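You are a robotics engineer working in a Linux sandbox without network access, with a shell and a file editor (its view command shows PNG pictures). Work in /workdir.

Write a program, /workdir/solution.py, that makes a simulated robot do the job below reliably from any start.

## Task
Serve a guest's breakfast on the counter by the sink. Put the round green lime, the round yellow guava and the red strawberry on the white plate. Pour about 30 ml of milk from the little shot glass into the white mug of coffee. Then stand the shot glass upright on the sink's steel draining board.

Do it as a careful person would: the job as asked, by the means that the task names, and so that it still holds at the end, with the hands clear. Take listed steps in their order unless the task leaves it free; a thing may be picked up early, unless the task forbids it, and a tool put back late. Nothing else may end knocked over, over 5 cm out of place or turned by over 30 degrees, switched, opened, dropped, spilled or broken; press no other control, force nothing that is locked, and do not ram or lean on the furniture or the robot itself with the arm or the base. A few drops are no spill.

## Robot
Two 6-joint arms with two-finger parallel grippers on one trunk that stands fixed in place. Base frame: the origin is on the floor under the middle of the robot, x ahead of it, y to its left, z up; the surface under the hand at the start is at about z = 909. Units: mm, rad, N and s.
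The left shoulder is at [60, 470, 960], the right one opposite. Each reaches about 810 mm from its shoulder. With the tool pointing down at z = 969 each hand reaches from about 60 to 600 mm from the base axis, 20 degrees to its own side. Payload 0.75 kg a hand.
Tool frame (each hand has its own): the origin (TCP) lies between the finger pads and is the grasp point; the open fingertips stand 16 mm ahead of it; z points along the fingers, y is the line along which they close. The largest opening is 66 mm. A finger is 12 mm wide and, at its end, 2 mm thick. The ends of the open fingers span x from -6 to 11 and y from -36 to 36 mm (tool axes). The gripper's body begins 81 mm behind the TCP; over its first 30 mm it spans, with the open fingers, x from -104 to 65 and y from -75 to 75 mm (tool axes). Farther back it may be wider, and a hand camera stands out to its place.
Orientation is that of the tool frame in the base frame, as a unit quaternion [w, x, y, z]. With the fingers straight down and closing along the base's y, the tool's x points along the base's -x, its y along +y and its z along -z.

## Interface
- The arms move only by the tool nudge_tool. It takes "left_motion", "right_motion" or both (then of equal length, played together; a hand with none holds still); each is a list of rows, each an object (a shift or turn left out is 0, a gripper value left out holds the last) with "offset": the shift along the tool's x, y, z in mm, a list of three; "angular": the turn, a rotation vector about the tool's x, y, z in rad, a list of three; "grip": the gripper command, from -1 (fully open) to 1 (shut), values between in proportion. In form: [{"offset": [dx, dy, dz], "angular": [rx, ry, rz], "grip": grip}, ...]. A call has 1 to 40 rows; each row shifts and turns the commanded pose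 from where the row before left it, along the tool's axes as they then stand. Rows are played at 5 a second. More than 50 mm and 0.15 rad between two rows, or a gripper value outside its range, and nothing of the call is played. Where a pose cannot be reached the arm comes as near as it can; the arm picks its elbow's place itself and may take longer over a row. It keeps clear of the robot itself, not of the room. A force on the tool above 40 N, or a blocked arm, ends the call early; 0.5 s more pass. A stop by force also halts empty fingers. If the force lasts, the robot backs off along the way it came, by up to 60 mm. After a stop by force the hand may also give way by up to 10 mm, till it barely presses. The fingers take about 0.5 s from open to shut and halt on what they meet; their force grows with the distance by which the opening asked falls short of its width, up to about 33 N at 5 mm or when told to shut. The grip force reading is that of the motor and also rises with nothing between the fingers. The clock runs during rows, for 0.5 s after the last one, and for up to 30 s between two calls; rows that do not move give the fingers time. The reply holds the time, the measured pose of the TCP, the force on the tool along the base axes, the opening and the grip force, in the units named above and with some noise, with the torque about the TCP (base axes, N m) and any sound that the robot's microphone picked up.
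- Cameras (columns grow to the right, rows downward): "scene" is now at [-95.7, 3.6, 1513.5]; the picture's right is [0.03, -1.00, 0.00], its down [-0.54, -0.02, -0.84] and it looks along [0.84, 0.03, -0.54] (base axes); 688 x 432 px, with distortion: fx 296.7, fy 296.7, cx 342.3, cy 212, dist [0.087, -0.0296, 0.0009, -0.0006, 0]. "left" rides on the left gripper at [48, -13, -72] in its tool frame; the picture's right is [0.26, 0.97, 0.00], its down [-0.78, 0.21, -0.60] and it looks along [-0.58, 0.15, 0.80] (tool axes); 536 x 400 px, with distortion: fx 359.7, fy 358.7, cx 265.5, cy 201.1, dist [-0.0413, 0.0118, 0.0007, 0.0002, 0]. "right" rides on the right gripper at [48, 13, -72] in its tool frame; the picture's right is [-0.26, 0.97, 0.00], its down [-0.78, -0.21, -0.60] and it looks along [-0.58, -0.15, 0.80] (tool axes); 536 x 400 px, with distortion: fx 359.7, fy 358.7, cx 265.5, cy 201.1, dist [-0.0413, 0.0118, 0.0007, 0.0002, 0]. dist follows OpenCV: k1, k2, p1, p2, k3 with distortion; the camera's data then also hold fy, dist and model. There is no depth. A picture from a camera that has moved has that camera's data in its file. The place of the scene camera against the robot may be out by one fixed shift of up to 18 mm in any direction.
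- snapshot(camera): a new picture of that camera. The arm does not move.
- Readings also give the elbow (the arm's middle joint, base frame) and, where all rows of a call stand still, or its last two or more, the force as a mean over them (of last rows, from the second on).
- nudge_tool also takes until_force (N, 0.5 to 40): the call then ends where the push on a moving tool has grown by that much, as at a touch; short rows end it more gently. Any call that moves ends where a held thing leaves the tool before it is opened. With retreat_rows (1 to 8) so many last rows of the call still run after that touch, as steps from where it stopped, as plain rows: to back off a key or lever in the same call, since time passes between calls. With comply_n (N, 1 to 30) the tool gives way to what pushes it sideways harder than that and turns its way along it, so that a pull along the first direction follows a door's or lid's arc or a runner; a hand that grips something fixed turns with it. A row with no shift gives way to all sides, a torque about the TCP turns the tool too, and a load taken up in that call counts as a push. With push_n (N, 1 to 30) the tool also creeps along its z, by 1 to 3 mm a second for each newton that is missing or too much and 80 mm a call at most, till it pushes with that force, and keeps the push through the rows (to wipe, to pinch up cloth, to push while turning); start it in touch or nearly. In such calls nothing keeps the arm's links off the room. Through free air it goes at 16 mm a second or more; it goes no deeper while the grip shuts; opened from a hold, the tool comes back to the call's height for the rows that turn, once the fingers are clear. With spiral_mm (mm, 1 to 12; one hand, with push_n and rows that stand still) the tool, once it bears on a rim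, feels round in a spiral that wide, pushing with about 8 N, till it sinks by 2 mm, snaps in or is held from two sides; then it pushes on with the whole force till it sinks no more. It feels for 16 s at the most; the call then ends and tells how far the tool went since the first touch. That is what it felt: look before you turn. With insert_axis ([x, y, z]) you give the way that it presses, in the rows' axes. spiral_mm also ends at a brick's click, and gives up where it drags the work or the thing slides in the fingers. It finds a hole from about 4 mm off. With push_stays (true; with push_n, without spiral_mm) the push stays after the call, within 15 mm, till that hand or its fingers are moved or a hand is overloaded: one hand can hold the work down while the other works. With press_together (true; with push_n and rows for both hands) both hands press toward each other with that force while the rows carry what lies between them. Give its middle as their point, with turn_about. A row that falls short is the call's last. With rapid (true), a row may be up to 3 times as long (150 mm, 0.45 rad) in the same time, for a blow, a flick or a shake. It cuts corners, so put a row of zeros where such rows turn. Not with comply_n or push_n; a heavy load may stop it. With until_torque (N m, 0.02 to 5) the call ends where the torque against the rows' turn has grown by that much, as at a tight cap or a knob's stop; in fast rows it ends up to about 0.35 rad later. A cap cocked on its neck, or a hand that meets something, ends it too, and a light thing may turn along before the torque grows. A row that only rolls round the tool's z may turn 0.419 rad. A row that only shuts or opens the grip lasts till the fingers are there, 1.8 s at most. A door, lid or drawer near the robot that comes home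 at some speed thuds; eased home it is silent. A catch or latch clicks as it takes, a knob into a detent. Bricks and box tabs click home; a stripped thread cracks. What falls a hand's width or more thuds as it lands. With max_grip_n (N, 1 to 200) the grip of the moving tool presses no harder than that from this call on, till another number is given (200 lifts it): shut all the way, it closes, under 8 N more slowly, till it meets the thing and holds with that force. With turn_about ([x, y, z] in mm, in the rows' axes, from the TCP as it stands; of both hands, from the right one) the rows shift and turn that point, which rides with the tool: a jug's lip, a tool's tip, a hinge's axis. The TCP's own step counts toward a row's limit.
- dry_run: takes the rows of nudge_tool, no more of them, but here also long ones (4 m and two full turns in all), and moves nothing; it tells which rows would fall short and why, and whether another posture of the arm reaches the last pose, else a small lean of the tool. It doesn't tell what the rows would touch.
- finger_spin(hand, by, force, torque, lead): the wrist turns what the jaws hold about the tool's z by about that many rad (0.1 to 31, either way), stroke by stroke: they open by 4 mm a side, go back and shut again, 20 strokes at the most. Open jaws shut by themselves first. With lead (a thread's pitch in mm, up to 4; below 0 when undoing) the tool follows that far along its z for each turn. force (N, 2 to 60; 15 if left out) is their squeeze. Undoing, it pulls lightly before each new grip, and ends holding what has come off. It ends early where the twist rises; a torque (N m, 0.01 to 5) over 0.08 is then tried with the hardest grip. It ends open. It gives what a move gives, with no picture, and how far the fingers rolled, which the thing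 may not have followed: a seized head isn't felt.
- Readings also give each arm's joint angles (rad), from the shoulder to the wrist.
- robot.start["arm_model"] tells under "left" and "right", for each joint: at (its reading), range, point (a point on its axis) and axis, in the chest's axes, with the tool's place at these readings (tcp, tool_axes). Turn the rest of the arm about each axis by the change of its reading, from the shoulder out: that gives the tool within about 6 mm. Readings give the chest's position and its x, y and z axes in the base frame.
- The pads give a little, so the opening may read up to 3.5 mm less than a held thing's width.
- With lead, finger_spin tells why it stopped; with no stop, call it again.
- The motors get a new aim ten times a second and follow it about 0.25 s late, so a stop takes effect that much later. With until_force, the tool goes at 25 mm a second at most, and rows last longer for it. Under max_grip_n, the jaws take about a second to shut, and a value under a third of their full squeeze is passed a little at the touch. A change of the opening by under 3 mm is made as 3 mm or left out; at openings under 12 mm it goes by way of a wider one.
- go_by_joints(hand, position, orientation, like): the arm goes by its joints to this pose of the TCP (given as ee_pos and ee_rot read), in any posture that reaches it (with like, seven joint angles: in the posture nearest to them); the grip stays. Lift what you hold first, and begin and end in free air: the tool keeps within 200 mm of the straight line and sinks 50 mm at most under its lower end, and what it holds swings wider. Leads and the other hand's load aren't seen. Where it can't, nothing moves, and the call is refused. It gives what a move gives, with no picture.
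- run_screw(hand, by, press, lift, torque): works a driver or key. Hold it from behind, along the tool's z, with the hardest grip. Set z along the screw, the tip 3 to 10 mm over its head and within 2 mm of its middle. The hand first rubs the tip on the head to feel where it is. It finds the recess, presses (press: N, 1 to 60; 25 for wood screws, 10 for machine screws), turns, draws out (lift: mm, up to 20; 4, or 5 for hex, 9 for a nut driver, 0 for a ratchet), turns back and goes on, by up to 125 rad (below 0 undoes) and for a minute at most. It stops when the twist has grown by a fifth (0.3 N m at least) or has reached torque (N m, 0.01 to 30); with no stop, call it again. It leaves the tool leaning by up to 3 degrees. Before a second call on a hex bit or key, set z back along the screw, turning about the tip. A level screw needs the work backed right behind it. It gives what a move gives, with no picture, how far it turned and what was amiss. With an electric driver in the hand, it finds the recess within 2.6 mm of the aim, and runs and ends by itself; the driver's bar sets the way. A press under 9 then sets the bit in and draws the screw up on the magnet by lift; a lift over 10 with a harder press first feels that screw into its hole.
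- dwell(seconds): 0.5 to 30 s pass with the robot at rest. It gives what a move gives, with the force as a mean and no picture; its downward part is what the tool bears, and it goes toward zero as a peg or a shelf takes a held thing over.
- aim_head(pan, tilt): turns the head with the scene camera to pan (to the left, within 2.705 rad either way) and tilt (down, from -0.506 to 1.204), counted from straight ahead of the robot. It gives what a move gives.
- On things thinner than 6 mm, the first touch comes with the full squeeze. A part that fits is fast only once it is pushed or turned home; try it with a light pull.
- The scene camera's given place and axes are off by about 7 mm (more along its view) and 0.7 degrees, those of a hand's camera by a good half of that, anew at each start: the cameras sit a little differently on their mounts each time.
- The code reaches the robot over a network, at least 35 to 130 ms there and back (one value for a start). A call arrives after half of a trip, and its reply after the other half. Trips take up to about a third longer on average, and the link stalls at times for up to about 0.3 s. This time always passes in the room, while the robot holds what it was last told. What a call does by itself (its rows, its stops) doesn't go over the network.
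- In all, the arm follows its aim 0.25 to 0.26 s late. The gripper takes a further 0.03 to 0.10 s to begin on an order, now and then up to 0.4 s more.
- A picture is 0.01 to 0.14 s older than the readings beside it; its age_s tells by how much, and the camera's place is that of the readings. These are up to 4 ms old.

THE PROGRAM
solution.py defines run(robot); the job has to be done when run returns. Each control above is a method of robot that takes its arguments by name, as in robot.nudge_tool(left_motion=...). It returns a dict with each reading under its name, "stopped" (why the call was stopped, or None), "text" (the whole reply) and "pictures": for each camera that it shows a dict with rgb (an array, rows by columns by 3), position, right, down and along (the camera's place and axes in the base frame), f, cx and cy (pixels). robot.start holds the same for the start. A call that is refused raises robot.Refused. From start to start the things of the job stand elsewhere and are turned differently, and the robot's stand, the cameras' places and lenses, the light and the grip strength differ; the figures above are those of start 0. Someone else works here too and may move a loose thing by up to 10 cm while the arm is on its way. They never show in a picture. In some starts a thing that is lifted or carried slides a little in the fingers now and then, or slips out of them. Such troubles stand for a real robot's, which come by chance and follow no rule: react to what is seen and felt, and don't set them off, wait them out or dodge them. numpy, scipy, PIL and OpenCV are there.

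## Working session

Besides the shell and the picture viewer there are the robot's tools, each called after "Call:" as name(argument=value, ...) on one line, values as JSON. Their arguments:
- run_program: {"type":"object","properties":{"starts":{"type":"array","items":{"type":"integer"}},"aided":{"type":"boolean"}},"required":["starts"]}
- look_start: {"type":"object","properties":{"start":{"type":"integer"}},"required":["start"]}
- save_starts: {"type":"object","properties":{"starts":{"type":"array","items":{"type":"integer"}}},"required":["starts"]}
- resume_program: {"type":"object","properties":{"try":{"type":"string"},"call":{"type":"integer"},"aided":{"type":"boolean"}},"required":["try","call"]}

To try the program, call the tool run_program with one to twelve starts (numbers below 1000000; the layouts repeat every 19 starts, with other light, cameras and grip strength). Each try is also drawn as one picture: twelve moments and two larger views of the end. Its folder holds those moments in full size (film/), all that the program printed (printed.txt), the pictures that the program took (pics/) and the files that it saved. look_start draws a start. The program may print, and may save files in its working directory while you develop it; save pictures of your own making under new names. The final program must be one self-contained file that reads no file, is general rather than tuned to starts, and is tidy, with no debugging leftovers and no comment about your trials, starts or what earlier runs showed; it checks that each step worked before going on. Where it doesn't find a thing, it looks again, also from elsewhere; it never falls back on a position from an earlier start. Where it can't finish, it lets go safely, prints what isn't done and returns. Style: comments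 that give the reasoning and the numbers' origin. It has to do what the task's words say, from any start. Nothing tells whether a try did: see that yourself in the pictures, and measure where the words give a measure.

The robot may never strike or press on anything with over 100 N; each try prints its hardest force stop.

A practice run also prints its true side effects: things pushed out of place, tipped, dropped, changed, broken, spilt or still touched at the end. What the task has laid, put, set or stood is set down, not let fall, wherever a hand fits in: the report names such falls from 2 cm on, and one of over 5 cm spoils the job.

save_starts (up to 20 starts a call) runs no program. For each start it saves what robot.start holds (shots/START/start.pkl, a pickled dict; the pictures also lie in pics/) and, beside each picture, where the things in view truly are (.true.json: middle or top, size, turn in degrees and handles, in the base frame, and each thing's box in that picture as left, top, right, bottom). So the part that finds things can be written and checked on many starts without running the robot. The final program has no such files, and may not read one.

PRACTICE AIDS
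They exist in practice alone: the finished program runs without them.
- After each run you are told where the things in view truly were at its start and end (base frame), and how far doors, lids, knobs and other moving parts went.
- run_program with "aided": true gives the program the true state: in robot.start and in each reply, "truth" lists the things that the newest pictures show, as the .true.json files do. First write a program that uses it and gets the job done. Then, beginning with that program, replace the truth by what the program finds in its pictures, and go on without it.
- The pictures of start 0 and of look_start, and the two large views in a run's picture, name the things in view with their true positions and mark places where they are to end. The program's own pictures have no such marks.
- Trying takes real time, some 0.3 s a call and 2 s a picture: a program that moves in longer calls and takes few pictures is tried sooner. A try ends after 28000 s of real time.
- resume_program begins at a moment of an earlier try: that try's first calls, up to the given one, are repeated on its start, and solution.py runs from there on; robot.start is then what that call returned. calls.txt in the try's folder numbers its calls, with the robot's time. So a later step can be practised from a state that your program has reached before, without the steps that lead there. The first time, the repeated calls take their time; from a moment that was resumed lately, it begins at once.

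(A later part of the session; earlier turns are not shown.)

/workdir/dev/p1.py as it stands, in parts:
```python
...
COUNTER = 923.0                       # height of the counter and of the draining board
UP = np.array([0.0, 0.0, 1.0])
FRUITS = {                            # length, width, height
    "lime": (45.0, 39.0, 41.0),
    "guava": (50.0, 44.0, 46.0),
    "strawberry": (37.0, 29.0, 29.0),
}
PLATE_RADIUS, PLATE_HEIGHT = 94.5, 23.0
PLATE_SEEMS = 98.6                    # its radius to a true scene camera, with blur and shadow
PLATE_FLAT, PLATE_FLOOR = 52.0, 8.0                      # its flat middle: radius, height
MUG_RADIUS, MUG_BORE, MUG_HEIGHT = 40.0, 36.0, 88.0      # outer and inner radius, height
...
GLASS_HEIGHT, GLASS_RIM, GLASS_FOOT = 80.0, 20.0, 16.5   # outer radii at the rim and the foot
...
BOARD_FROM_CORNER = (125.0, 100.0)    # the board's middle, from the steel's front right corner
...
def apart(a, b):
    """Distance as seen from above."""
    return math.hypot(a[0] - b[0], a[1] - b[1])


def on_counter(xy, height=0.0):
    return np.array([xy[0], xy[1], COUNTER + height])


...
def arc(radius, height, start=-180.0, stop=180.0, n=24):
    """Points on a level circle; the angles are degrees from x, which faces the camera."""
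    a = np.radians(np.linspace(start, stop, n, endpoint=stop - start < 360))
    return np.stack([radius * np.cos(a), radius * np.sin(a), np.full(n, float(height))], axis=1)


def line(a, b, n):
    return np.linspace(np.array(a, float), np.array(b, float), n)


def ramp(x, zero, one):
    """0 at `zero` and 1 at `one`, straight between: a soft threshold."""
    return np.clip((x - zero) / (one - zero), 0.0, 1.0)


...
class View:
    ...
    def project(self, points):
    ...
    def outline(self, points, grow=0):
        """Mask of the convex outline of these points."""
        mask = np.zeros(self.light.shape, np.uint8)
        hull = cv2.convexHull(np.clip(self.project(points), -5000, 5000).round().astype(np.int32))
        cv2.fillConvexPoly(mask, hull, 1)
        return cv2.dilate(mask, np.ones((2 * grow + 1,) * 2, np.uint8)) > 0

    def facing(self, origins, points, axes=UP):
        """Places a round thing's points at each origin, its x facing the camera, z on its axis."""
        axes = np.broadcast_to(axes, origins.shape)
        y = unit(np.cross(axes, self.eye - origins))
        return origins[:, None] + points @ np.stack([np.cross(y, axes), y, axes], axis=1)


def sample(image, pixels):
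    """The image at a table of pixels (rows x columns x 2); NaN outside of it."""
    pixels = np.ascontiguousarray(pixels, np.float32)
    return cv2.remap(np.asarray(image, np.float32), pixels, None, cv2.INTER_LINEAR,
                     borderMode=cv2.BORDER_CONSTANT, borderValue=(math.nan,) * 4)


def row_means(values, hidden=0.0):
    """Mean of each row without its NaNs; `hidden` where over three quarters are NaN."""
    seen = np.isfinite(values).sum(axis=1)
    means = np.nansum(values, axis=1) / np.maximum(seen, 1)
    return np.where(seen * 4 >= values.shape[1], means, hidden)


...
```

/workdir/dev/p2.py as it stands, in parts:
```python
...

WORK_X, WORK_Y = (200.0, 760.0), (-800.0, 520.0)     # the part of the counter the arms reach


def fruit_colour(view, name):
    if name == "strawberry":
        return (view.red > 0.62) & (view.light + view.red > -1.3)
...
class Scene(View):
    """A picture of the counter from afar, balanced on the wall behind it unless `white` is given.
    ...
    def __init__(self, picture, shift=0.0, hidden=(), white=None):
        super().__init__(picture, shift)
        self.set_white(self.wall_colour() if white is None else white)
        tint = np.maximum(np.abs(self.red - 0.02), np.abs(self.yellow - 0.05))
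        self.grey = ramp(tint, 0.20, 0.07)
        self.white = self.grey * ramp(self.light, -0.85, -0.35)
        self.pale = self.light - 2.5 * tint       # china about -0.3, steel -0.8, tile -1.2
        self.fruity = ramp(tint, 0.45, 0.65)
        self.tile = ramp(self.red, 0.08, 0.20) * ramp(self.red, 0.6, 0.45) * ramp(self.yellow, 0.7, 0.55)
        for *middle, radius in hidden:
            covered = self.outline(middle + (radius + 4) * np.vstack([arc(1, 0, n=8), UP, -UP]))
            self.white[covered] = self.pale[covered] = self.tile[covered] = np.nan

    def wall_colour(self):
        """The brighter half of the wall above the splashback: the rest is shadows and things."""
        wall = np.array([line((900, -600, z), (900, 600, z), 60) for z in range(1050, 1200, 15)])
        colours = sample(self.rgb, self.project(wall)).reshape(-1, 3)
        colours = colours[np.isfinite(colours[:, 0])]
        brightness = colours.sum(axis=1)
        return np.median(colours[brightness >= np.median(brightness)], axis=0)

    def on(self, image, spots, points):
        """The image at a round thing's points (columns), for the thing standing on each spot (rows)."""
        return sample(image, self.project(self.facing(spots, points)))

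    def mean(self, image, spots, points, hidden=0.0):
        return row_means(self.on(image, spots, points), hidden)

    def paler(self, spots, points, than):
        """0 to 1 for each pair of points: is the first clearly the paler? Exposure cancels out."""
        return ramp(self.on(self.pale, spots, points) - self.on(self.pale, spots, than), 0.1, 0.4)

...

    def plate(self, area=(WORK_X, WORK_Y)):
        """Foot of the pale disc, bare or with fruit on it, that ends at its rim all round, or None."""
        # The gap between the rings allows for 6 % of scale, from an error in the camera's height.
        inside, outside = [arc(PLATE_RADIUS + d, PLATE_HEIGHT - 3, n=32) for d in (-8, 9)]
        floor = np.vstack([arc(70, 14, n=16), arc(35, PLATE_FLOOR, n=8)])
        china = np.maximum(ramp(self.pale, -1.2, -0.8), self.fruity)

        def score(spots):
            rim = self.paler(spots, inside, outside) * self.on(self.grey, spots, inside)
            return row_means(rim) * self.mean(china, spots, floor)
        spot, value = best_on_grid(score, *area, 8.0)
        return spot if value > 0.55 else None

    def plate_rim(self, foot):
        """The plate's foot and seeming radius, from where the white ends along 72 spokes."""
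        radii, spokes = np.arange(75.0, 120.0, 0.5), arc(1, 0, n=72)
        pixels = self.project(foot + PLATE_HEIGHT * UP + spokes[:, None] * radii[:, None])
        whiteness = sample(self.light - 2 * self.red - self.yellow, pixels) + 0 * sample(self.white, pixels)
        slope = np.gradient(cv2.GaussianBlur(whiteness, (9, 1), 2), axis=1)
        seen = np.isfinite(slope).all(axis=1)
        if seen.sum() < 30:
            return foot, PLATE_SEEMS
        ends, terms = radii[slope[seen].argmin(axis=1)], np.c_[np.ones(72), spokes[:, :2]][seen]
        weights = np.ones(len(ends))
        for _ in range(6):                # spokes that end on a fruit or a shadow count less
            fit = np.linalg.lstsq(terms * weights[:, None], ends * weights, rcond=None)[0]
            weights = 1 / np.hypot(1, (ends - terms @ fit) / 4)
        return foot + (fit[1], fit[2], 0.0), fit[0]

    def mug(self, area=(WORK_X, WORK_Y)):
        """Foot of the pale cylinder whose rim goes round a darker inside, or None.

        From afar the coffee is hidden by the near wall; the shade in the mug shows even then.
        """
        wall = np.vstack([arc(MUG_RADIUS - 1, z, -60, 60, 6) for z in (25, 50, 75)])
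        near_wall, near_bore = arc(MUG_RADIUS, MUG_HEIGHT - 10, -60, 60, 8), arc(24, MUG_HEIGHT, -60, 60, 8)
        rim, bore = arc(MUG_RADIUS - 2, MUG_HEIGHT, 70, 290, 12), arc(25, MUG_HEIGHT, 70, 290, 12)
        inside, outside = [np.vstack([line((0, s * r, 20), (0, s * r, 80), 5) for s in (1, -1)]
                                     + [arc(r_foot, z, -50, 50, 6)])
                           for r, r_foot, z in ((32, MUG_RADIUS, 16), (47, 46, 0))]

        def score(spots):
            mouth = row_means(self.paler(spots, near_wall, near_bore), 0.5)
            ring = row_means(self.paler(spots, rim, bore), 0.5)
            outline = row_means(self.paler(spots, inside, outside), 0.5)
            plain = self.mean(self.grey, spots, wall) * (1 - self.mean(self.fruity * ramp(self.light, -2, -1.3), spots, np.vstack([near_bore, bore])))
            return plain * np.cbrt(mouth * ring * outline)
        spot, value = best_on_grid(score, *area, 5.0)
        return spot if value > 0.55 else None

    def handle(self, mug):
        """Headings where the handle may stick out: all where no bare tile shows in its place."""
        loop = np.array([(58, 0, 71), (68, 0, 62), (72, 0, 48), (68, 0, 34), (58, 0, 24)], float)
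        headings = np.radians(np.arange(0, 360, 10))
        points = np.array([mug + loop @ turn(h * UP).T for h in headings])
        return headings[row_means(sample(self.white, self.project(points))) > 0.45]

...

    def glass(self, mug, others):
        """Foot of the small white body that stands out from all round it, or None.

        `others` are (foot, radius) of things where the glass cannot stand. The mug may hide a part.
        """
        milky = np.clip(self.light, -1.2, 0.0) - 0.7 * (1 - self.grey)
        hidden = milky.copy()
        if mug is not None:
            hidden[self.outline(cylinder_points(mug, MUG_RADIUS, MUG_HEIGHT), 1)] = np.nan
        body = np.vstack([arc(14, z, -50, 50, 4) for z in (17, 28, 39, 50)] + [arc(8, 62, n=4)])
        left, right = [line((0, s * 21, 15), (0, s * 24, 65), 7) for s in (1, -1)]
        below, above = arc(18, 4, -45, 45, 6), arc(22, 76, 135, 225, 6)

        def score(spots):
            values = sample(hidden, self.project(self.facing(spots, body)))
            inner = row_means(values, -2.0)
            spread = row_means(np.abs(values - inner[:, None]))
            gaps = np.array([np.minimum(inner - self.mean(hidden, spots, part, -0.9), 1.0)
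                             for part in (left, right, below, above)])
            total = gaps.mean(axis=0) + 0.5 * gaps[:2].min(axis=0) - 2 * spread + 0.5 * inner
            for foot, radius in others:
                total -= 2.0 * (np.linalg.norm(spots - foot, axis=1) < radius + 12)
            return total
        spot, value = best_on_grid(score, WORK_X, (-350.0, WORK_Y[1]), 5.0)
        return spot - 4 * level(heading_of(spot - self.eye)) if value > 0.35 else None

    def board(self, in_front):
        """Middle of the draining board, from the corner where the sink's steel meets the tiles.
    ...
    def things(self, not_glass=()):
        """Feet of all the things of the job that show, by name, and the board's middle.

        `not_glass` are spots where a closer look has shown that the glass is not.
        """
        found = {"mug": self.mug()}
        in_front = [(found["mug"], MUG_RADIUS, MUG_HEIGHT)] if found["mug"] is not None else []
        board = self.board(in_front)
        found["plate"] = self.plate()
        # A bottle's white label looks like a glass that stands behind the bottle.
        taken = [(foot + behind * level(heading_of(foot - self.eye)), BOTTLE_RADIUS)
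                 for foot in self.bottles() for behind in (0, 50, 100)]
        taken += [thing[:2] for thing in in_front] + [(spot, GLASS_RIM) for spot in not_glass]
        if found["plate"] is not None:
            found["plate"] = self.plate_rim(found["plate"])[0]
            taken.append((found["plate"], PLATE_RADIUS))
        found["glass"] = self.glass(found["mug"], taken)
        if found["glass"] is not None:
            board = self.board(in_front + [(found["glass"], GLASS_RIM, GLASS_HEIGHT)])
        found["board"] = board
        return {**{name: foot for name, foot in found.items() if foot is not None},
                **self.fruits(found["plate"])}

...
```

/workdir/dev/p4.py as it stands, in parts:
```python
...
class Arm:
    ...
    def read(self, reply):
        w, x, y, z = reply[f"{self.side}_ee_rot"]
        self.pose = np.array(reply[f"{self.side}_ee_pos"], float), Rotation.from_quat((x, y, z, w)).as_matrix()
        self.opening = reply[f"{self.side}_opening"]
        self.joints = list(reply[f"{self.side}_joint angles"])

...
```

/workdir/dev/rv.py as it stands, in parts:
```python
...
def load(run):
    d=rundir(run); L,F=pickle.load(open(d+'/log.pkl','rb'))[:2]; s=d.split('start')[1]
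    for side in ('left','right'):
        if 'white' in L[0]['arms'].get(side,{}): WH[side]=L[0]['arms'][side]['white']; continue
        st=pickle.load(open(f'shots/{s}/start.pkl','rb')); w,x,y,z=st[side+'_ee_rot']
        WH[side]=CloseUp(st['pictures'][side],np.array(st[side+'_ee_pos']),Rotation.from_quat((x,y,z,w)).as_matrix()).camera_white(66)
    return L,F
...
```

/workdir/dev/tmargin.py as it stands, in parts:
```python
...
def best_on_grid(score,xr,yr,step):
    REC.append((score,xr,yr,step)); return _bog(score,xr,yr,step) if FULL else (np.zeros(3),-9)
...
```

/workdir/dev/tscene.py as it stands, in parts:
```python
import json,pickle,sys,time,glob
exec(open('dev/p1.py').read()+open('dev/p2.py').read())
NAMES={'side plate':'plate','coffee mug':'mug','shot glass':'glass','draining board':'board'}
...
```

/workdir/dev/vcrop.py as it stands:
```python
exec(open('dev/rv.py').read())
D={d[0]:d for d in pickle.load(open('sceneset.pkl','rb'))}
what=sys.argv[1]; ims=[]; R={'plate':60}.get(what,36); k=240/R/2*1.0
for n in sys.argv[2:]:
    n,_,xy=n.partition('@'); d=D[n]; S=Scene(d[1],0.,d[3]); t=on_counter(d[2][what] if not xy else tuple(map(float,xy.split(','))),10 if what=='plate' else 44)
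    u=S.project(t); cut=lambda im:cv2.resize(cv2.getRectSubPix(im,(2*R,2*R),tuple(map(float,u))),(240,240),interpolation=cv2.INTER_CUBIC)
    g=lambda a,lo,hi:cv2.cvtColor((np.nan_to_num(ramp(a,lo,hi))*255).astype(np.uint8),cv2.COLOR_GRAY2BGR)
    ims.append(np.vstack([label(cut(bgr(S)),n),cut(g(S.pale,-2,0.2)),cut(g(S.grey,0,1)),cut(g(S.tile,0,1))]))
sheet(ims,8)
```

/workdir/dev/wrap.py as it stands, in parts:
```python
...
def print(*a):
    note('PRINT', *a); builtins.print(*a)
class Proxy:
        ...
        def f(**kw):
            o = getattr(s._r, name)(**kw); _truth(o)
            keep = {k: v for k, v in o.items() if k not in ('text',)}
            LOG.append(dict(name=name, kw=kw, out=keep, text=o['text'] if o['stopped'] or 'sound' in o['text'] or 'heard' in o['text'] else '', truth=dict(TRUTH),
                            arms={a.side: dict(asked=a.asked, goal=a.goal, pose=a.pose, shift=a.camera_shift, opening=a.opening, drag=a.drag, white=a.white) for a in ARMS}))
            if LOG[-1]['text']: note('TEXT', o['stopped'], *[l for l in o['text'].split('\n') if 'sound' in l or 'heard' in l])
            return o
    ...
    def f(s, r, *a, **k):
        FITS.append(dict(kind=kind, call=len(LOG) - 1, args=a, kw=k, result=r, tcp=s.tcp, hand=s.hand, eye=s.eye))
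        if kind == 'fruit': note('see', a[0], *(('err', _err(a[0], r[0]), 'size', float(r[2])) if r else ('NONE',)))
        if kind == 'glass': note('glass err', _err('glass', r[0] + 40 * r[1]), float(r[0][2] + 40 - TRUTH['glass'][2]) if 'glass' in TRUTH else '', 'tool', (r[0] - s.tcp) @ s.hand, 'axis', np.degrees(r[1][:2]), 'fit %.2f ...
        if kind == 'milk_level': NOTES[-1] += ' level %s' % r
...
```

View /workdir/pics/a.png

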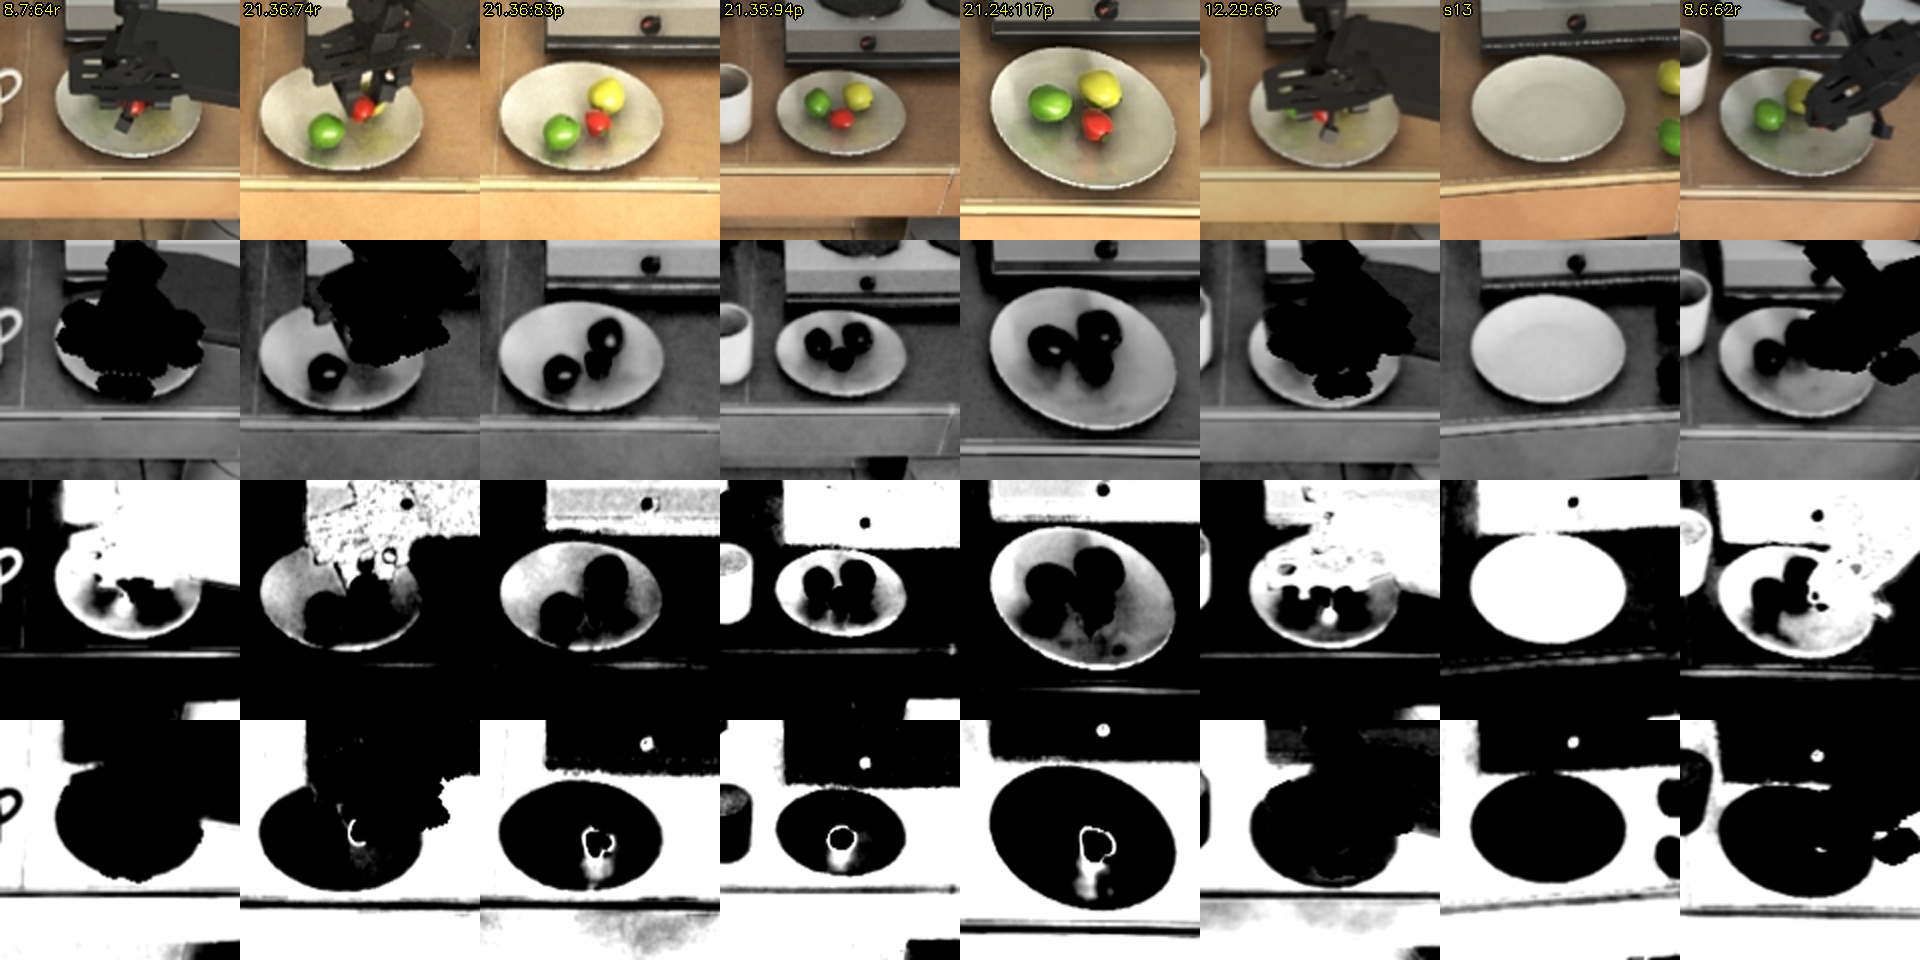

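```bash
cd /workdir && cat > dev/twb.py <<'E'
exec(open('dev/rv.py').read())
D=[d for d in pickle.load(open('sceneset.pkl','rb')) if d[0][0]=='s' or d[0].split(':')[1] in('3p','4p')]
def wb(S,mode):
    wall = np.array([line((900, -600, z), (900, 600, z), 60) for z in range(1050, 1200, 15)])
    c = sample(S.rgb, S.project(wall)).reshape(-1, 3); c = c[np.isfinite(c[:, 0])]; b = c.sum(axis=1)
    w=np.median(c[b >= np.median(b)], axis=0)
    if mode==0: return w
    k=c[(c.max(1)<250)&(c.min(1)>0.55*w.min())]
    if len(k)<10: return w
    cast=np.median(k/k[:,1:2],axis=0); return cast*w[1]
for mode in (0,1):
  R=[]
  for n,P,T,h in D:
    S=Scene(P); w=wb(S,mode); S=Scene(P,white=w); p=S.plate_rim(on_counter(T['plate']))[0]; e=p-on_counter(T['plate'])
    c=np.dstack([S.light,S.red,S.yellow]); med=lambda pts:np.nanmedian(sample(c,S.project(pts[None]))[0],0)
    R.append(np.r_[med(p+arc(60,12)),med(p+arc(115,0)),med(on_counter(T['board'])+e+line((-100,0,0),(-100,200,0),20)),med(S.facing((on_counter(T['mug'])+e)[None],arc(40,55,-40,40,9))[0]),w[1]])
  R=np.array(R); print(mode,'plate lry | tile | steel | mug | white'); print(np.percentile(R,[0,5,50,95,100],axis=0).round(2)); 
  print([(D[i][0],R[i,2].round(2),R[i,12]) for i in np.argsort(-R[:,2])[:6]])
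E
python3 -c "
import numpy as np; np.set_printoptions(linewidth=200,suppress=True); exec(open('dev/twb.py').read())"
```

```text
0 plate lry | tile | steel | mug | white
[[ -0.43   0.     0.03  -0.83   0.12   0.2   -1.02  -0.     0.04  -0.16   0.     0.   178.77]
 [ -0.33   0.01   0.05  -0.74   0.16   0.22  -0.8    0.01   0.07  -0.09   0.     0.01 201.18]
 [ -0.2    0.03   0.08  -0.55   0.21   0.26  -0.57   0.04   0.12  -0.02   0.03   0.04 230.18]
 [ -0.09   0.05   0.12  -0.36   0.25   0.31  -0.31   0.07   0.17   0.04   0.05   0.08 254.5 ]
 [ -0.05   0.06   0.13  -0.18   0.27   0.36  -0.24   0.21   0.27   0.07   0.06   0.1  254.96]]
[('21.36:3p', np.float32(0.13), np.float32(254.48438)), ('s36', np.float32(0.13), np.float32(254.06836)), ('s137', np.float32(0.13), np.float32(254.62988)), ('s126', np.float32(0.13), np.float32(243.18945)), ('12.30:4p', np.float32(0.12), np.float32(246.56104)), ('s24', np.float32(0.12), np.float32(254.96338))]
1 plate lry | tile | steel | mug | white
[[ -0.43   0.     0.03  -0.83   0.12   0.2   -1.02  -0.     0.04  -0.16  -0.02  -0.03 178.77]
 [ -0.33   0.01   0.04  -0.74   0.16   0.21  -0.8    0.01   0.07  -0.09   0.     0.01 201.18]
 [ -0.2    0.03   0.07  -0.55   0.2    0.24  -0.57   0.04   0.11  -0.02   0.02   0.03 230.18]
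 [ -0.09   0.04   0.1   -0.36   0.24   0.29  -0.31   0.07   0.16   0.04   0.05   0.06 254.5 ]
 [ -0.05   0.05   0.12  -0.18   0.26   0.31  -0.24   0.2    0.27   0.07   0.06   0.07 254.96]]
[('s126', np.float32(0.12), np.float32(243.18945)), ('s114', np.float32(0.1), np.float32(217.97559)), ('s166', np.float32(0.1), np.float32(222.0376)), ('s127', np.float32(0.1), np.float32(216.93848)), ('s144', np.float32(0.1), np.float32(230.125)), ('s125', np.float32(0.1), np.float32(231.99902))]
```

```bash
cd /workdir && python3 - <<'E'
s=open('dev/p2.py').read()
def rep(a,b,new):
    global s
    i=s.index(a); j=s.index(b,i); s=s[:i]+new+s[j:]
rep("        tint = np.maximum(","    def wall_colour",'''        tint = np.maximum(np.abs(self.red - 0.02), np.abs(self.yellow - 0.05))
        self.grey = ramp(tint, 0.20, 0.07)
        self.white = self.grey * ramp(self.light, -0.85, -0.35)
        self.pale = self.light - 2.5 * tint       # china about -0.3, steel -0.8, tile -1.2
        self.lit = ramp(self.light, -1.4, -1.0)
        self.fruity = ramp(tint, 0.45, 0.65) * ramp(self.light + np.maximum(self.red, 0), -1.6, -1.2)
        self.tile = ramp(self.red, 0.07, 0.16) * ramp(self.red, 0.6, 0.45) * ramp(self.yellow, 0.7, 0.55)
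        for *middle, radius in hidden:
            covered = self.outline(middle + (radius + 4) * np.vstack([arc(1, 0, n=8), UP, -UP]))
            self.white[covered] = self.pale[covered] = self.tile[covered] = np.nan

''')
rep("        china = np.maximum","    def plate_rim",'''        china = self.lit * (1 - self.tile)
        china_or_fruit = np.maximum(china, self.fruity)

        def score(spots):
            rim = self.paler(spots, inside, outside) * self.on(china, spots, inside)
            # Where the hot plate stands close behind, there is shade in the place of tile.
            rim *= 0.4 + 0.6 * self.on(self.tile, spots, outside)
            return row_means(rim) * self.mean(china_or_fruit, spots, floor, 0.8) ** 2
        spot, value = best_on_grid(score, *area, 8.0)
        return spot if value > 0.5 else None

''')
rep("            plain = self.mean(self.grey","    def handle",'''            plain = self.mean(china, spots, wall) * (1 - self.mean(self.fruity, spots, np.vstack([near_bore, bore])))
            return plain ** 2 * mouth * np.sqrt(ring * outline)
        china = ramp(self.pale, -0.8, -0.4)
        spot, value = best_on_grid(score, *area, 5.0)
        return spot if value > 0.55 else None

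''')
s=s.replace("def mug(self, area=(WORK_X, WORK_Y))","def mug(self, area=(WORK_X, (-351.0, WORK_Y[1])))")
open('dev/p2.py','w').write(s)
E
python3 dev/tmargin.py mug > /tmp/m1 2>&1 & python3 dev/tmargin.py plate; python3 dev/tmargin.py board; wait; cat /tmp/m1
```

```text
0.03 s146 true 0.76 false 0.74 [25.  6.] at [256. 477.]
0.07 s13 true 0.82 false 0.75 [21. 12.] at [267. 486.]
0.11 s131 true 0.77 false 0.66 [41. -3.] at [281. 489.]
0.19 8.7:113p true 0.54 false 0.34 [ 42. -14.] at [432. 315.]
0.21 21.36:74r true 0.89 false 0.68 [-3. 24.] at [740. -82.]
0.23 8.7:72p true 0.54 false 0.31 [ 42. -14.] at [433. 285.]
0.24 21.35:145p true 0.59 false 0.35 [13. -2.] at [248. 471.]
0.24 s130 true 0.85 false 0.60 [15.  4.] at [260. 474.]
0.25 s147 true 0.93 false 0.68 [17.  4.] at [252. 469.]
0.25 21.35:94p true 0.59 false 0.35 [13. -2.] at [248. 471.]
parked 151 true pct [0.54 0.59 0.77 0.93] 8.7:113p false pct [0.35 0.44 0.67 0.75] s13 err [10.6  2.4] [10.5  8.4]
hand 42 true pct [0.61 0.63 0.88 0.97] 12.29:65r false pct [0.35 0.42 0.52 0.68] 21.36:74r err [7.4 5.5] [9.4 7.9]
0.31 8.7:28p true 0.65 false 0.34 [25.  3.] at [358. 477.]
0.32 8.7:3p true 0.65 false 0.33 [25.  3.] at [358. 477.]
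0.33 8.7:72p true 0.65 false 0.32 [24.  3.] at [358. 478.]
0.33 8.7:48p true 0.65 false 0.32 [24.  2.] at [358. 478.]
0.35 s151 true 0.65 false 0.31 [ -6. -19.] at [282. 360.]
0.35 s123 true 0.65 false 0.30 [15.  3.] at [351. 441.]
0.35 12.29:24p true 0.59 false 0.24 [14.  4.] at [399. 474.]
0.35 12.29:3p true 0.60 false 0.25 [14.  3.] at [400. 471.]
0.36 12.29:51p true 0.60 false 0.24 [15.  3.] at [400. 472.]
0.36 12.29:76p true 0.60 false 0.23 [14.  4.] at [399. 471.]
parked 151 true pct [0.59 0.6  0.65 0.97] 12.29:24p false pct [0.28 0.32 0.61 0.63] 21.33:48p err [8.  6.8] [9.1 9.1]
0.16 12.34:26p true 0.50 false 0.34 [14.  3.] at [418. -93.]
0.20 s15 true 0.52 false 0.32 [13. -0.] at [414. -99.]
0.21 12.34:4p true 0.49 false 0.29 [14.  3.] at [418. -93.]
0.22 s148 true 0.54 false 0.32 [ 2. 14.] at [408. -87.]
0.24 12.30:88l true 0.58 false 0.34 [-4.  5.] at [631. 147.]
0.25 s167 true 0.57 false 0.32 [13.  1.] at [419. -98.]
0.25 s129 true 0.53 false 0.28 [ 4. -9.] at [ 411. -109.]
0.27 12.31:27p true 0.59 false 0.32 [17. 13.] at [ 449. -214.]
0.28 12.34:67p true 0.50 false 0.22 [14.  3.] at [674. 453.]
0.28 12.34:49p true 0.50 false 0.22 [14.  3.] at [674. 454.]
parked 151 true pct [0.49 0.5  0.59 0.74] 12.34:4p false pct [0.24 0.3  0.34 0.46] 21.36:41p err [10.3  3.9] [11.   8.2]
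hand 12 true pct [0.58 0.59 0.62 0.79] 12.30:88l false pct [0.27 0.34 0.35 0.35] 12.29:93l err [11.2  4.7] [10.   5.1]
```

```bash
cd /workdir && python3 dev/vcrop.py mug 12.34:26p s15 s148 s129 12.30:88l 12.31:27p 8.7:28p 21.36:41p
```

```text
(no output)
```

View /workdir/pics/a.png

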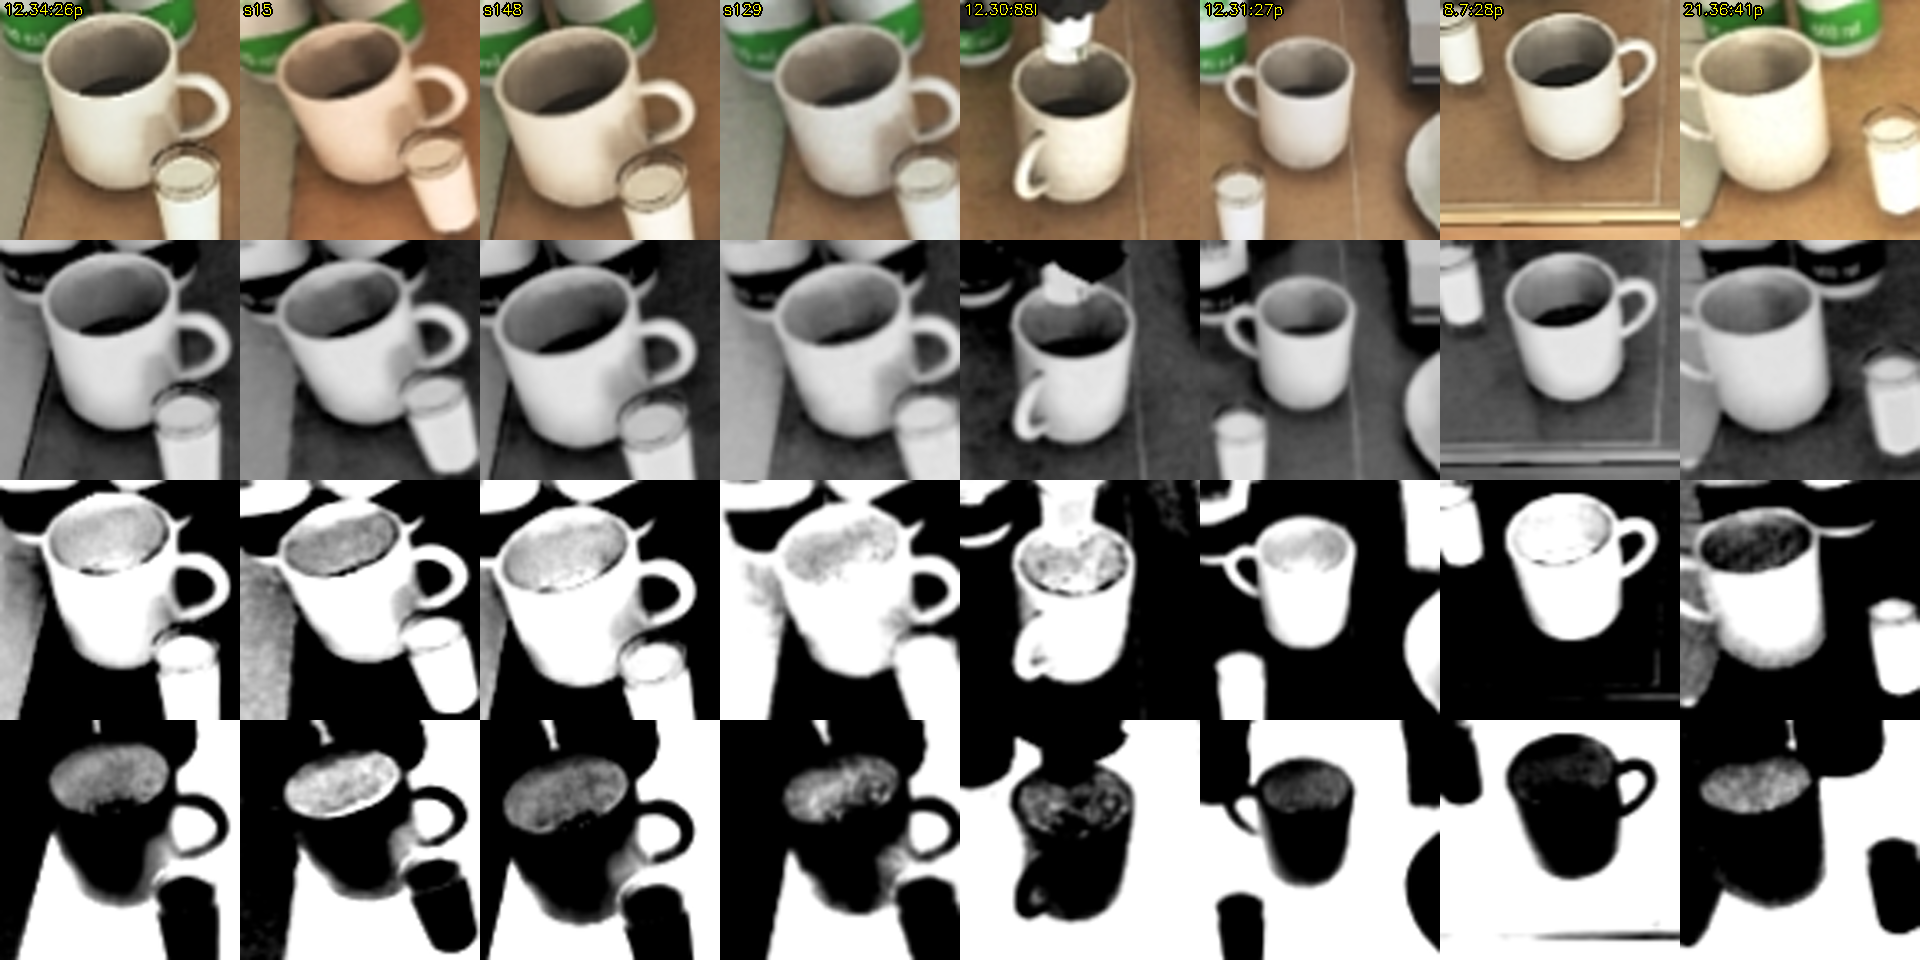

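```bash
cd /workdir && python3 - <<'E'
s=open('dev/p2.py').read()
def rep(a,b,new):
    global s
    i=s.index(a); j=s.index(b,i); s=s[:i]+new+s[j:]
rep("    def plate(self, area","    def plate_rim",'''    def plate(self, area):
        """Foot of the pale disc, bare or with fruit on it, that has tile round its rim, or None."""
        # The gap between the rings allows for 6 % of scale, from an error in the camera's height.
        inside, outside = [arc(PLATE_RADIUS + d, PLATE_HEIGHT - 3, n=32) for d in (-8, 9)]
        floor = np.vstack([arc(70, 14, n=16), arc(35, PLATE_FLOOR, n=8)])
        china = ramp(self.light, -1.4, -1.0) * (1 - self.tile)
        china_or_fruit = np.maximum(china, self.fruity)

        def score(spots):
            rim = self.paler(spots, inside, outside) * self.on(china, spots, inside)
            # Where the hot plate stands close behind, there is shade in the place of tile.
            rim *= 0.4 + 0.6 * self.on(self.tile, spots, outside)
            return row_means(rim) * self.mean(china_or_fruit, spots, floor, 0.8) ** 2
        spot, value = best_on_grid(score, *area, 8.0)
        return spot if value > 0.5 else None

''')
rep("    def mug(self, area","    def handle",'''    def mug(self, area, plate):
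        """Foot of the pale cylinder, beside the plate, whose rim goes round a darker inside, or None.

        From afar the near wall hides the coffee, but the shade in the mug shows even then.
        """
        wall = np.vstack([arc(MUG_RADIUS - 1, z, -55, 55, 6) for z in (30, 55, 78)])
        front, front_bore = arc(MUG_RADIUS, MUG_HEIGHT - 10, -60, 60, 8), arc(24, MUG_HEIGHT, -60, 60, 8)
        back, back_bore = arc(MUG_RADIUS - 2, MUG_HEIGHT, 70, 290, 12), arc(25, MUG_HEIGHT, 70, 290, 12)
        inside, outside = [np.vstack([line((0, s * r, 20), (0, s * r, 80), 5) for s in (1, -1)]
                                     + [arc(foot, z, -50, 50, 6)])
                           for r, foot, z in ((32, MUG_RADIUS, 16), (47, 46, 0))]
        china = ramp(self.pale, -0.9, -0.5)

        def score(spots):
            mouth, rim, outline = [row_means(self.paler(spots, *pairs), 0.5) for pairs in (
                (front, front_bore), (back, back_bore), (inside, outside))]
            plain = self.mean(china, spots, wall) * (1 - self.mean(self.fruity, spots, back_bore))
            free = plate is None or np.linalg.norm(spots - plate, axis=1) > PLATE_RADIUS + 15
            return free * plain ** 2 * mouth * np.sqrt(rim * outline)
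        spot, value = best_on_grid(score, *area, 5.0)
        return spot if value > 0.45 else None

''')
s=s.replace("        self.lit = ramp(self.light, -1.4, -1.0)\n","")
rep('        found = {"mug": self.mug()}',"        # A bottle's white",'''        found = {"board": self.board([])}
        # Things stand behind the counter's front edge, in front of which the floor shows.
        front = WORK_X[0] if found["board"] is None else found["board"][0] - BOARD_FROM_CORNER[0] - 30
        depth = min(front, WORK_X[1] - 100), WORK_X[1]
        found["plate"] = self.plate((depth, WORK_Y))
        if found["plate"] is not None:
            found["plate"] = self.plate_rim(found["plate"])[0]
        found["mug"] = self.mug((depth, LEFT_Y), found["plate"])
        in_front = [(found["mug"], MUG_RADIUS, MUG_HEIGHT)] if found["mug"] is not None else []
''')
rep('        if found["plate"] is not None:\n            found["plate"] = self.plate_rim(found["plate"])[0]\n            taken','        return {**{name','''        taken += [(found["plate"], PLATE_RADIUS)] if found["plate"] is not None else []
        found["glass"] = self.glass((depth, LEFT_Y), found["mug"], taken)
        in_front += [(found["glass"], GLASS_RIM, GLASS_HEIGHT)] if found["glass"] is not None else []
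        found["board"] = self.board(in_front)
''')
s=s.replace("def glass(self, mug, others)","def glass(self, area, mug, others)").replace("best_on_grid(score, WORK_X, (-350.0, WORK_Y[1]), 5.0)","best_on_grid(score, *area, 5.0)")
s=s.replace("# the part of the counter the arms reach\n","# the part of the counter the arms reach\nLEFT_Y = (-350.0, WORK_Y[1])                         # and of that, the left arm\n\n\n"+'''def round_about(spot):
    """The part of the counter where a thing may be that someone has moved from this spot."""
    return [(c - 135.0, c + 135.0) for c in spot[:2]]
''')
open('dev/p2.py','w').write(s)
E
cat > dev/tmargin.py <<'E'
# margins of every detector inside the real pipeline
exec(open('dev/rv.py').read()); import inspect
D=pickle.load(open('sceneset.pkl','rb')); REC={}
_bog=best_on_grid
def best_on_grid(score,xr,yr,step):
    REC[inspect.stack()[1].function]=(score,xr,yr,step); return _bog(score,xr,yr,step)
def margin(rec,t,near=45):
    score,xr,yr,step=rec; xs,ys=np.meshgrid(np.arange(*xr,step),np.arange(*yr,step)); sp=np.stack([xs.ravel(),ys.ravel(),np.full(xs.size,COUNTER)],1)
    sc=np.concatenate([score(p) for p in np.array_split(sp,len(sp)//4000+1)]); d=np.linalg.norm(sp[:,:2]-t[:2],axis=1)
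    i=np.argmax(np.where(d<near,sc,-9)); j=np.argmax(np.where(d>near+25,sc,-9))
    fine=lambda k:_bog(score,*[(c-step,c+step) for c in sp[k,:2]],step/3)
    (a,sa),(b,sb)=fine(i),fine(j); return sa,sb,a,b
def one(d):
    name,P,T,hid,sh=d; S=Scene(P,sh,hid); REC.clear(); out=[]; F={}
    if name[-1]=='r': S.plate(round_about(T['plate']))
    elif name[-1]=='l': S.mug(round_about(T['mug']),on_counter(T['plate']))
    else:
        F=S.things(); m=np.median([(F[k]-T[k])[:2] for k in F if k in T],axis=0)
        for k in ('mug','plate','glass','board',*FRUITS):
            if k in T and (k not in F or np.linalg.norm((F[k]-T[k])[:2]-m)>(14 if k!='board' else 20)): print('MISS',name,k,None if k not in F else ((F[k]-T[k])[:2]-m).round(),flush=True)
    for what in ('mug','plate','glass','board'):
        if what not in REC: continue
        t=T[what]-((*BOARD_FROM_CORNER,0) if what=='board' else 0)
        sa,sb,a,b=margin(REC[what],t); out.append((what,sa-sb,name,sa,sb,(a-t)[:2].round(),b[:2].round()))
    return out
SH={}; E=[]
for n,P,T,h in D:
    k=n.split(':')[0]
    if k not in SH:
        S=Scene(P); SH[k]=np.clip((S.eye[2]-COUNTER-PLATE_HEIGHT)*(1-PLATE_SEEMS/S.plate_rim(on_counter(T['plate']))[1]),-35,35)*np.array([.8,0,-1])
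    if len(sys.argv)<2 or n in sys.argv[1:]: E.append((n,P,T,h,SH[k]))
import multiprocessing as mp; cv2.setNumThreads(0)
with mp.Pool(2) as p: A=sum(p.map(one,E),[])
for what in ('mug','plate','glass','board'):
  R=sorted([r[1:] for r in A if r[0]==what],key=lambda r:r[0]); print('--',what)
  for r in R[:5]: print('%.2f %s true %.2f false %.2f'%r[:4],r[4],'at',r[5])
  for k,f in(('parked',lambda n:n[-1] not in'lr'),('hand',lambda n:n[-1] in'lr')):
    Q=[r for r in R if f(r[1])]
    if Q: print(k,len(Q),'true',np.percentile([r[2] for r in Q],[0,2,10,50]).round(2),min(Q,key=lambda r:r[2])[1],'false',np.percentile([r[3] for r in Q],[50,90,98,100]).round(2),max(Q,key=lambda r:r[3])[1],'err',np.mean([r[4] for r in Q],0).round(1),np.std([r[4] for r in Q],0).round(1))
E
export OMP_NUM_THREADS=1 OPENBLAS_NUM_THREADS=1; time python3 dev/tmargin.py
```

```text
MISS s7 glass [-5. 19.]
MISS s7 board [-9. 24.]
MISS s7 guava [  2. -23.]
MISS s7 strawberry [  0. -30.]
MISS s134 strawberry [  3. -16.]
MISS s115 strawberry [ 11. -10.]
MISS 8.6:126p glass None
MISS 8.7:3p glass [-3. 15.]
MISS 8.7:3p guava [  0. -18.]
MISS 8.7:3p strawberry [  0. -24.]
MISS 8.7:28p guava [  0. -19.]
MISS 8.7:28p strawberry [  1. -26.]
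MISS 8.7:48p strawberry [  0. -26.]
MISS 8.7:72p plate None
MISS 8.7:113p plate None
MISS 8.7:113p glass [ -63. -357.]
MISS 8.7:113p board [-8. 20.]
MISS s169 board [-8. 22.]
MISS 8.8:134p glass None
MISS 12.30:120p glass None
MISS 12.29:124p glass None
MISS 12.31:119p glass None
MISS 21.24:117p glass [ 182. -585.]
MISS 12.34:105p glass [ 282. -620.]
MISS 21.32:119p glass None
MISS 21.35:145p glass None
MISS 21.33:113p glass None
MISS 21.37:112p glass None
-- mug
0.34 s8 true 0.77 false 0.43 [20.  8.] at [ 761. -282.]
0.38 s15 true 0.66 false 0.28 [12. -1.] at [653. 439.]
0.39 12.34:4p true 0.69 false 0.30 [16.  4.] at [674. 451.]
0.39 12.31:4p true 0.69 false 0.30 [16. 14.] at [662. 416.]
0.40 s129 true 0.67 false 0.27 [  3. -10.] at [ 595. -167.]
parked 151 true [0.64 0.66 0.7  0.84] 8.7:3p false [0.22 0.3  0.32 0.43] s8 err [8.9 3.5] [10.1  9. ]
hand 12 true [0.7  0.71 0.73 0.84] 12.30:88l false [0.09 0.2  0.33 0.36] 21.37:79l err [9.4 3.8] [9.3 5.4]
-- plate
0.14 8.7:113p true 0.48 false 0.35 [21. -4.] at [432. 318.]
0.17 8.7:72p true 0.47 false 0.30 [ 19. -12.] at [433. 288.]
0.25 s7 true 0.53 false 0.28 [ 22. -16.] at [475. 295.]
0.26 8.7:48p true 0.56 false 0.30 [ 26. -12.] at [433. 288.]
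0.26 8.7:3p true 0.56 false 0.30 [ 26. -12.] at [433. 288.]
parked 151 true [0.47 0.56 0.77 0.95] 8.7:72p false [0.34 0.38 0.42 0.61] 7.3:4p err [10.   2.5] [9.4 7.9]
hand 42 true [0.64 0.68 0.87 0.96] 8.7:64r false [0.15 0.21 0.31 0.33] 8.7:38r err [6.9 6.3] [8.9 7.7]
-- glass
-0.49 8.7:113p true 0.19 false 0.68 [28.  6.] at [422. -35.]
-0.38 21.24:117p true -0.02 false 0.36 [5. 3.] at [ 597. -352.]
-0.35 12.30:120p true -0.09 false 0.26 [-7.  7.] at [ 632. -352.]
-0.32 21.37:112p true 0.01 false 0.33 [11. 11.] at [ 591. -353.]
-0.22 8.6:126p true 0.02 false 0.25 [-4. 10.] at [ 711. -351.]
parked 151 true [-0.09 -0.02  1.02  1.32] 12.30:120p false [0.25 0.5  0.64 0.9 ] s13 err [11.4  5.4] [10.6  8.1]
-- board
0.18 21.36:83p true 0.61 false 0.43 [12. 30.] at [430. -38.]
0.25 s115 true 0.55 false 0.30 [ -7. -21.] at [272. 393.]
0.35 21.36:26p true 0.61 false 0.25 [12. 32.] at [433. 126.]
0.35 21.36:61p true 0.61 false 0.26 [12. 32.] at [433. 125.]
0.35 21.36:41p true 0.61 false 0.25 [12. 34.] at [433. 126.]
parked 151 true [0.55 0.61 0.78 0.98] s115 false [0.28 0.34 0.62 0.63] 21.33:48p err [7.7 5.9] [ 9.2 10.2]
real	1m0.177s
user	1m52.779s
sys	0m0.664s
```

```bash
cd /workdir && python3 - <<'E'
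s=open('dev/tmargin.py').read()
s=s.replace("S.plate_rim(on_counter(T['plate']))[1]","S.plate_rim(S.plate(round_about(T['plate'])))[1]")
s=s.replace("REC.clear(); out=[]; F={}","REC.clear(); out=[]; F={}; T={k:v for k,v in T.items() if k!='glass' or apart(v,T['board'])>60}")
s=s.replace("if what not in REC:","if what not in REC or what not in T:")
open('dev/tmargin.py','w').write(s)
E
export OMP_NUM_THREADS=1 OPENBLAS_NUM_THREADS=1; time python3 dev/tmargin.py
```

```text
MISS s115 strawberry [ 12. -11.]
-- mug
0.38 s15 true 0.65 false 0.28 [12. -2.] at [652. 437.]
0.38 12.34:4p true 0.69 false 0.30 [16.  4.] at [674. 450.]
0.39 s8 true 0.79 false 0.40 [15.  6.] at [ 754. -277.]
0.40 s129 true 0.67 false 0.27 [  3. -11.] at [ 595. -167.]
0.40 12.34:49p true 0.70 false 0.30 [16.  4.] at [673. 450.]
parked 151 true [0.65 0.68 0.72 0.85] s15 false [0.22 0.3  0.32 0.4 ] s8 err [7.4 2.8] [9.4 8.4]
hand 12 true [0.71 0.71 0.72 0.84] 12.30:88l false [0.11 0.21 0.32 0.36] 21.37:79l err [8.1 3. ] [8.4 6.3]
-- plate
0.37 12.29:76p true 0.73 false 0.35 [10. -4.] at [468. 286.]
0.38 21.37:112p true 0.78 false 0.40 [-1.  7.] at [362. 228.]
0.38 7.3:4p true 0.98 false 0.60 [15. 13.] at [ 431. -796.]
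0.39 s117 true 0.97 false 0.58 [ 3. -5.] at [ 426. -812.]
0.39 12.29:124p true 0.72 false 0.33 [ 9. -4.] at [467. 310.]
parked 151 true [0.72 0.74 0.82 0.97] 12.29:124p false [0.34 0.38 0.43 0.6 ] 7.3:4p err [9.8 3.3] [9.7 7.9]
hand 42 true [0.64 0.69 0.89 0.97] 8.7:64r false [0.14 0.2  0.27 0.34] 8.7:17r err [6.7 6.8] [9.2 7.2]
-- glass
0.53 s161 true 1.10 false 0.57 [9. 0.] at [ 736. -328.]
0.58 s142 true 1.01 false 0.43 [ 4. 13.] at [ 745. -304.]
0.62 s159 true 1.02 false 0.39 [-0. -7.] at [ 730. -279.]
0.63 s123 true 1.07 false 0.44 [14. -7.] at [ 742. -336.]
0.69 s9 true 1.18 false 0.49 [19. -1.] at [ 731. -319.]
parked 139 true [0.9  1.   1.1  1.32] s128 false [0.26 0.49 0.58 0.65] s167 err [11.9  4.4] [10.2  8.4]
-- board
0.17 s115 true 0.47 false 0.30 [ -6. -13.] at [272. 389.]
0.21 21.36:83p true 0.61 false 0.40 [12. 26.] at [430. -37.]
0.32 12.29:3p true 0.57 false 0.25 [ 13. -14.] at [397. 455.]
0.33 12.29:76p true 0.58 false 0.24 [ 13. -16.] at [398. 455.]
0.33 12.29:24p true 0.57 false 0.24 [ 13. -16.] at [397. 456.]
parked 151 true [0.47 0.57 0.63 0.96] s115 false [0.28 0.33 0.61 0.62] 21.33:48p err [7.5 3.3] [ 9.2 10.2]
real	0m59.287s
user	1m49.436s
sys	0m0.510s
```

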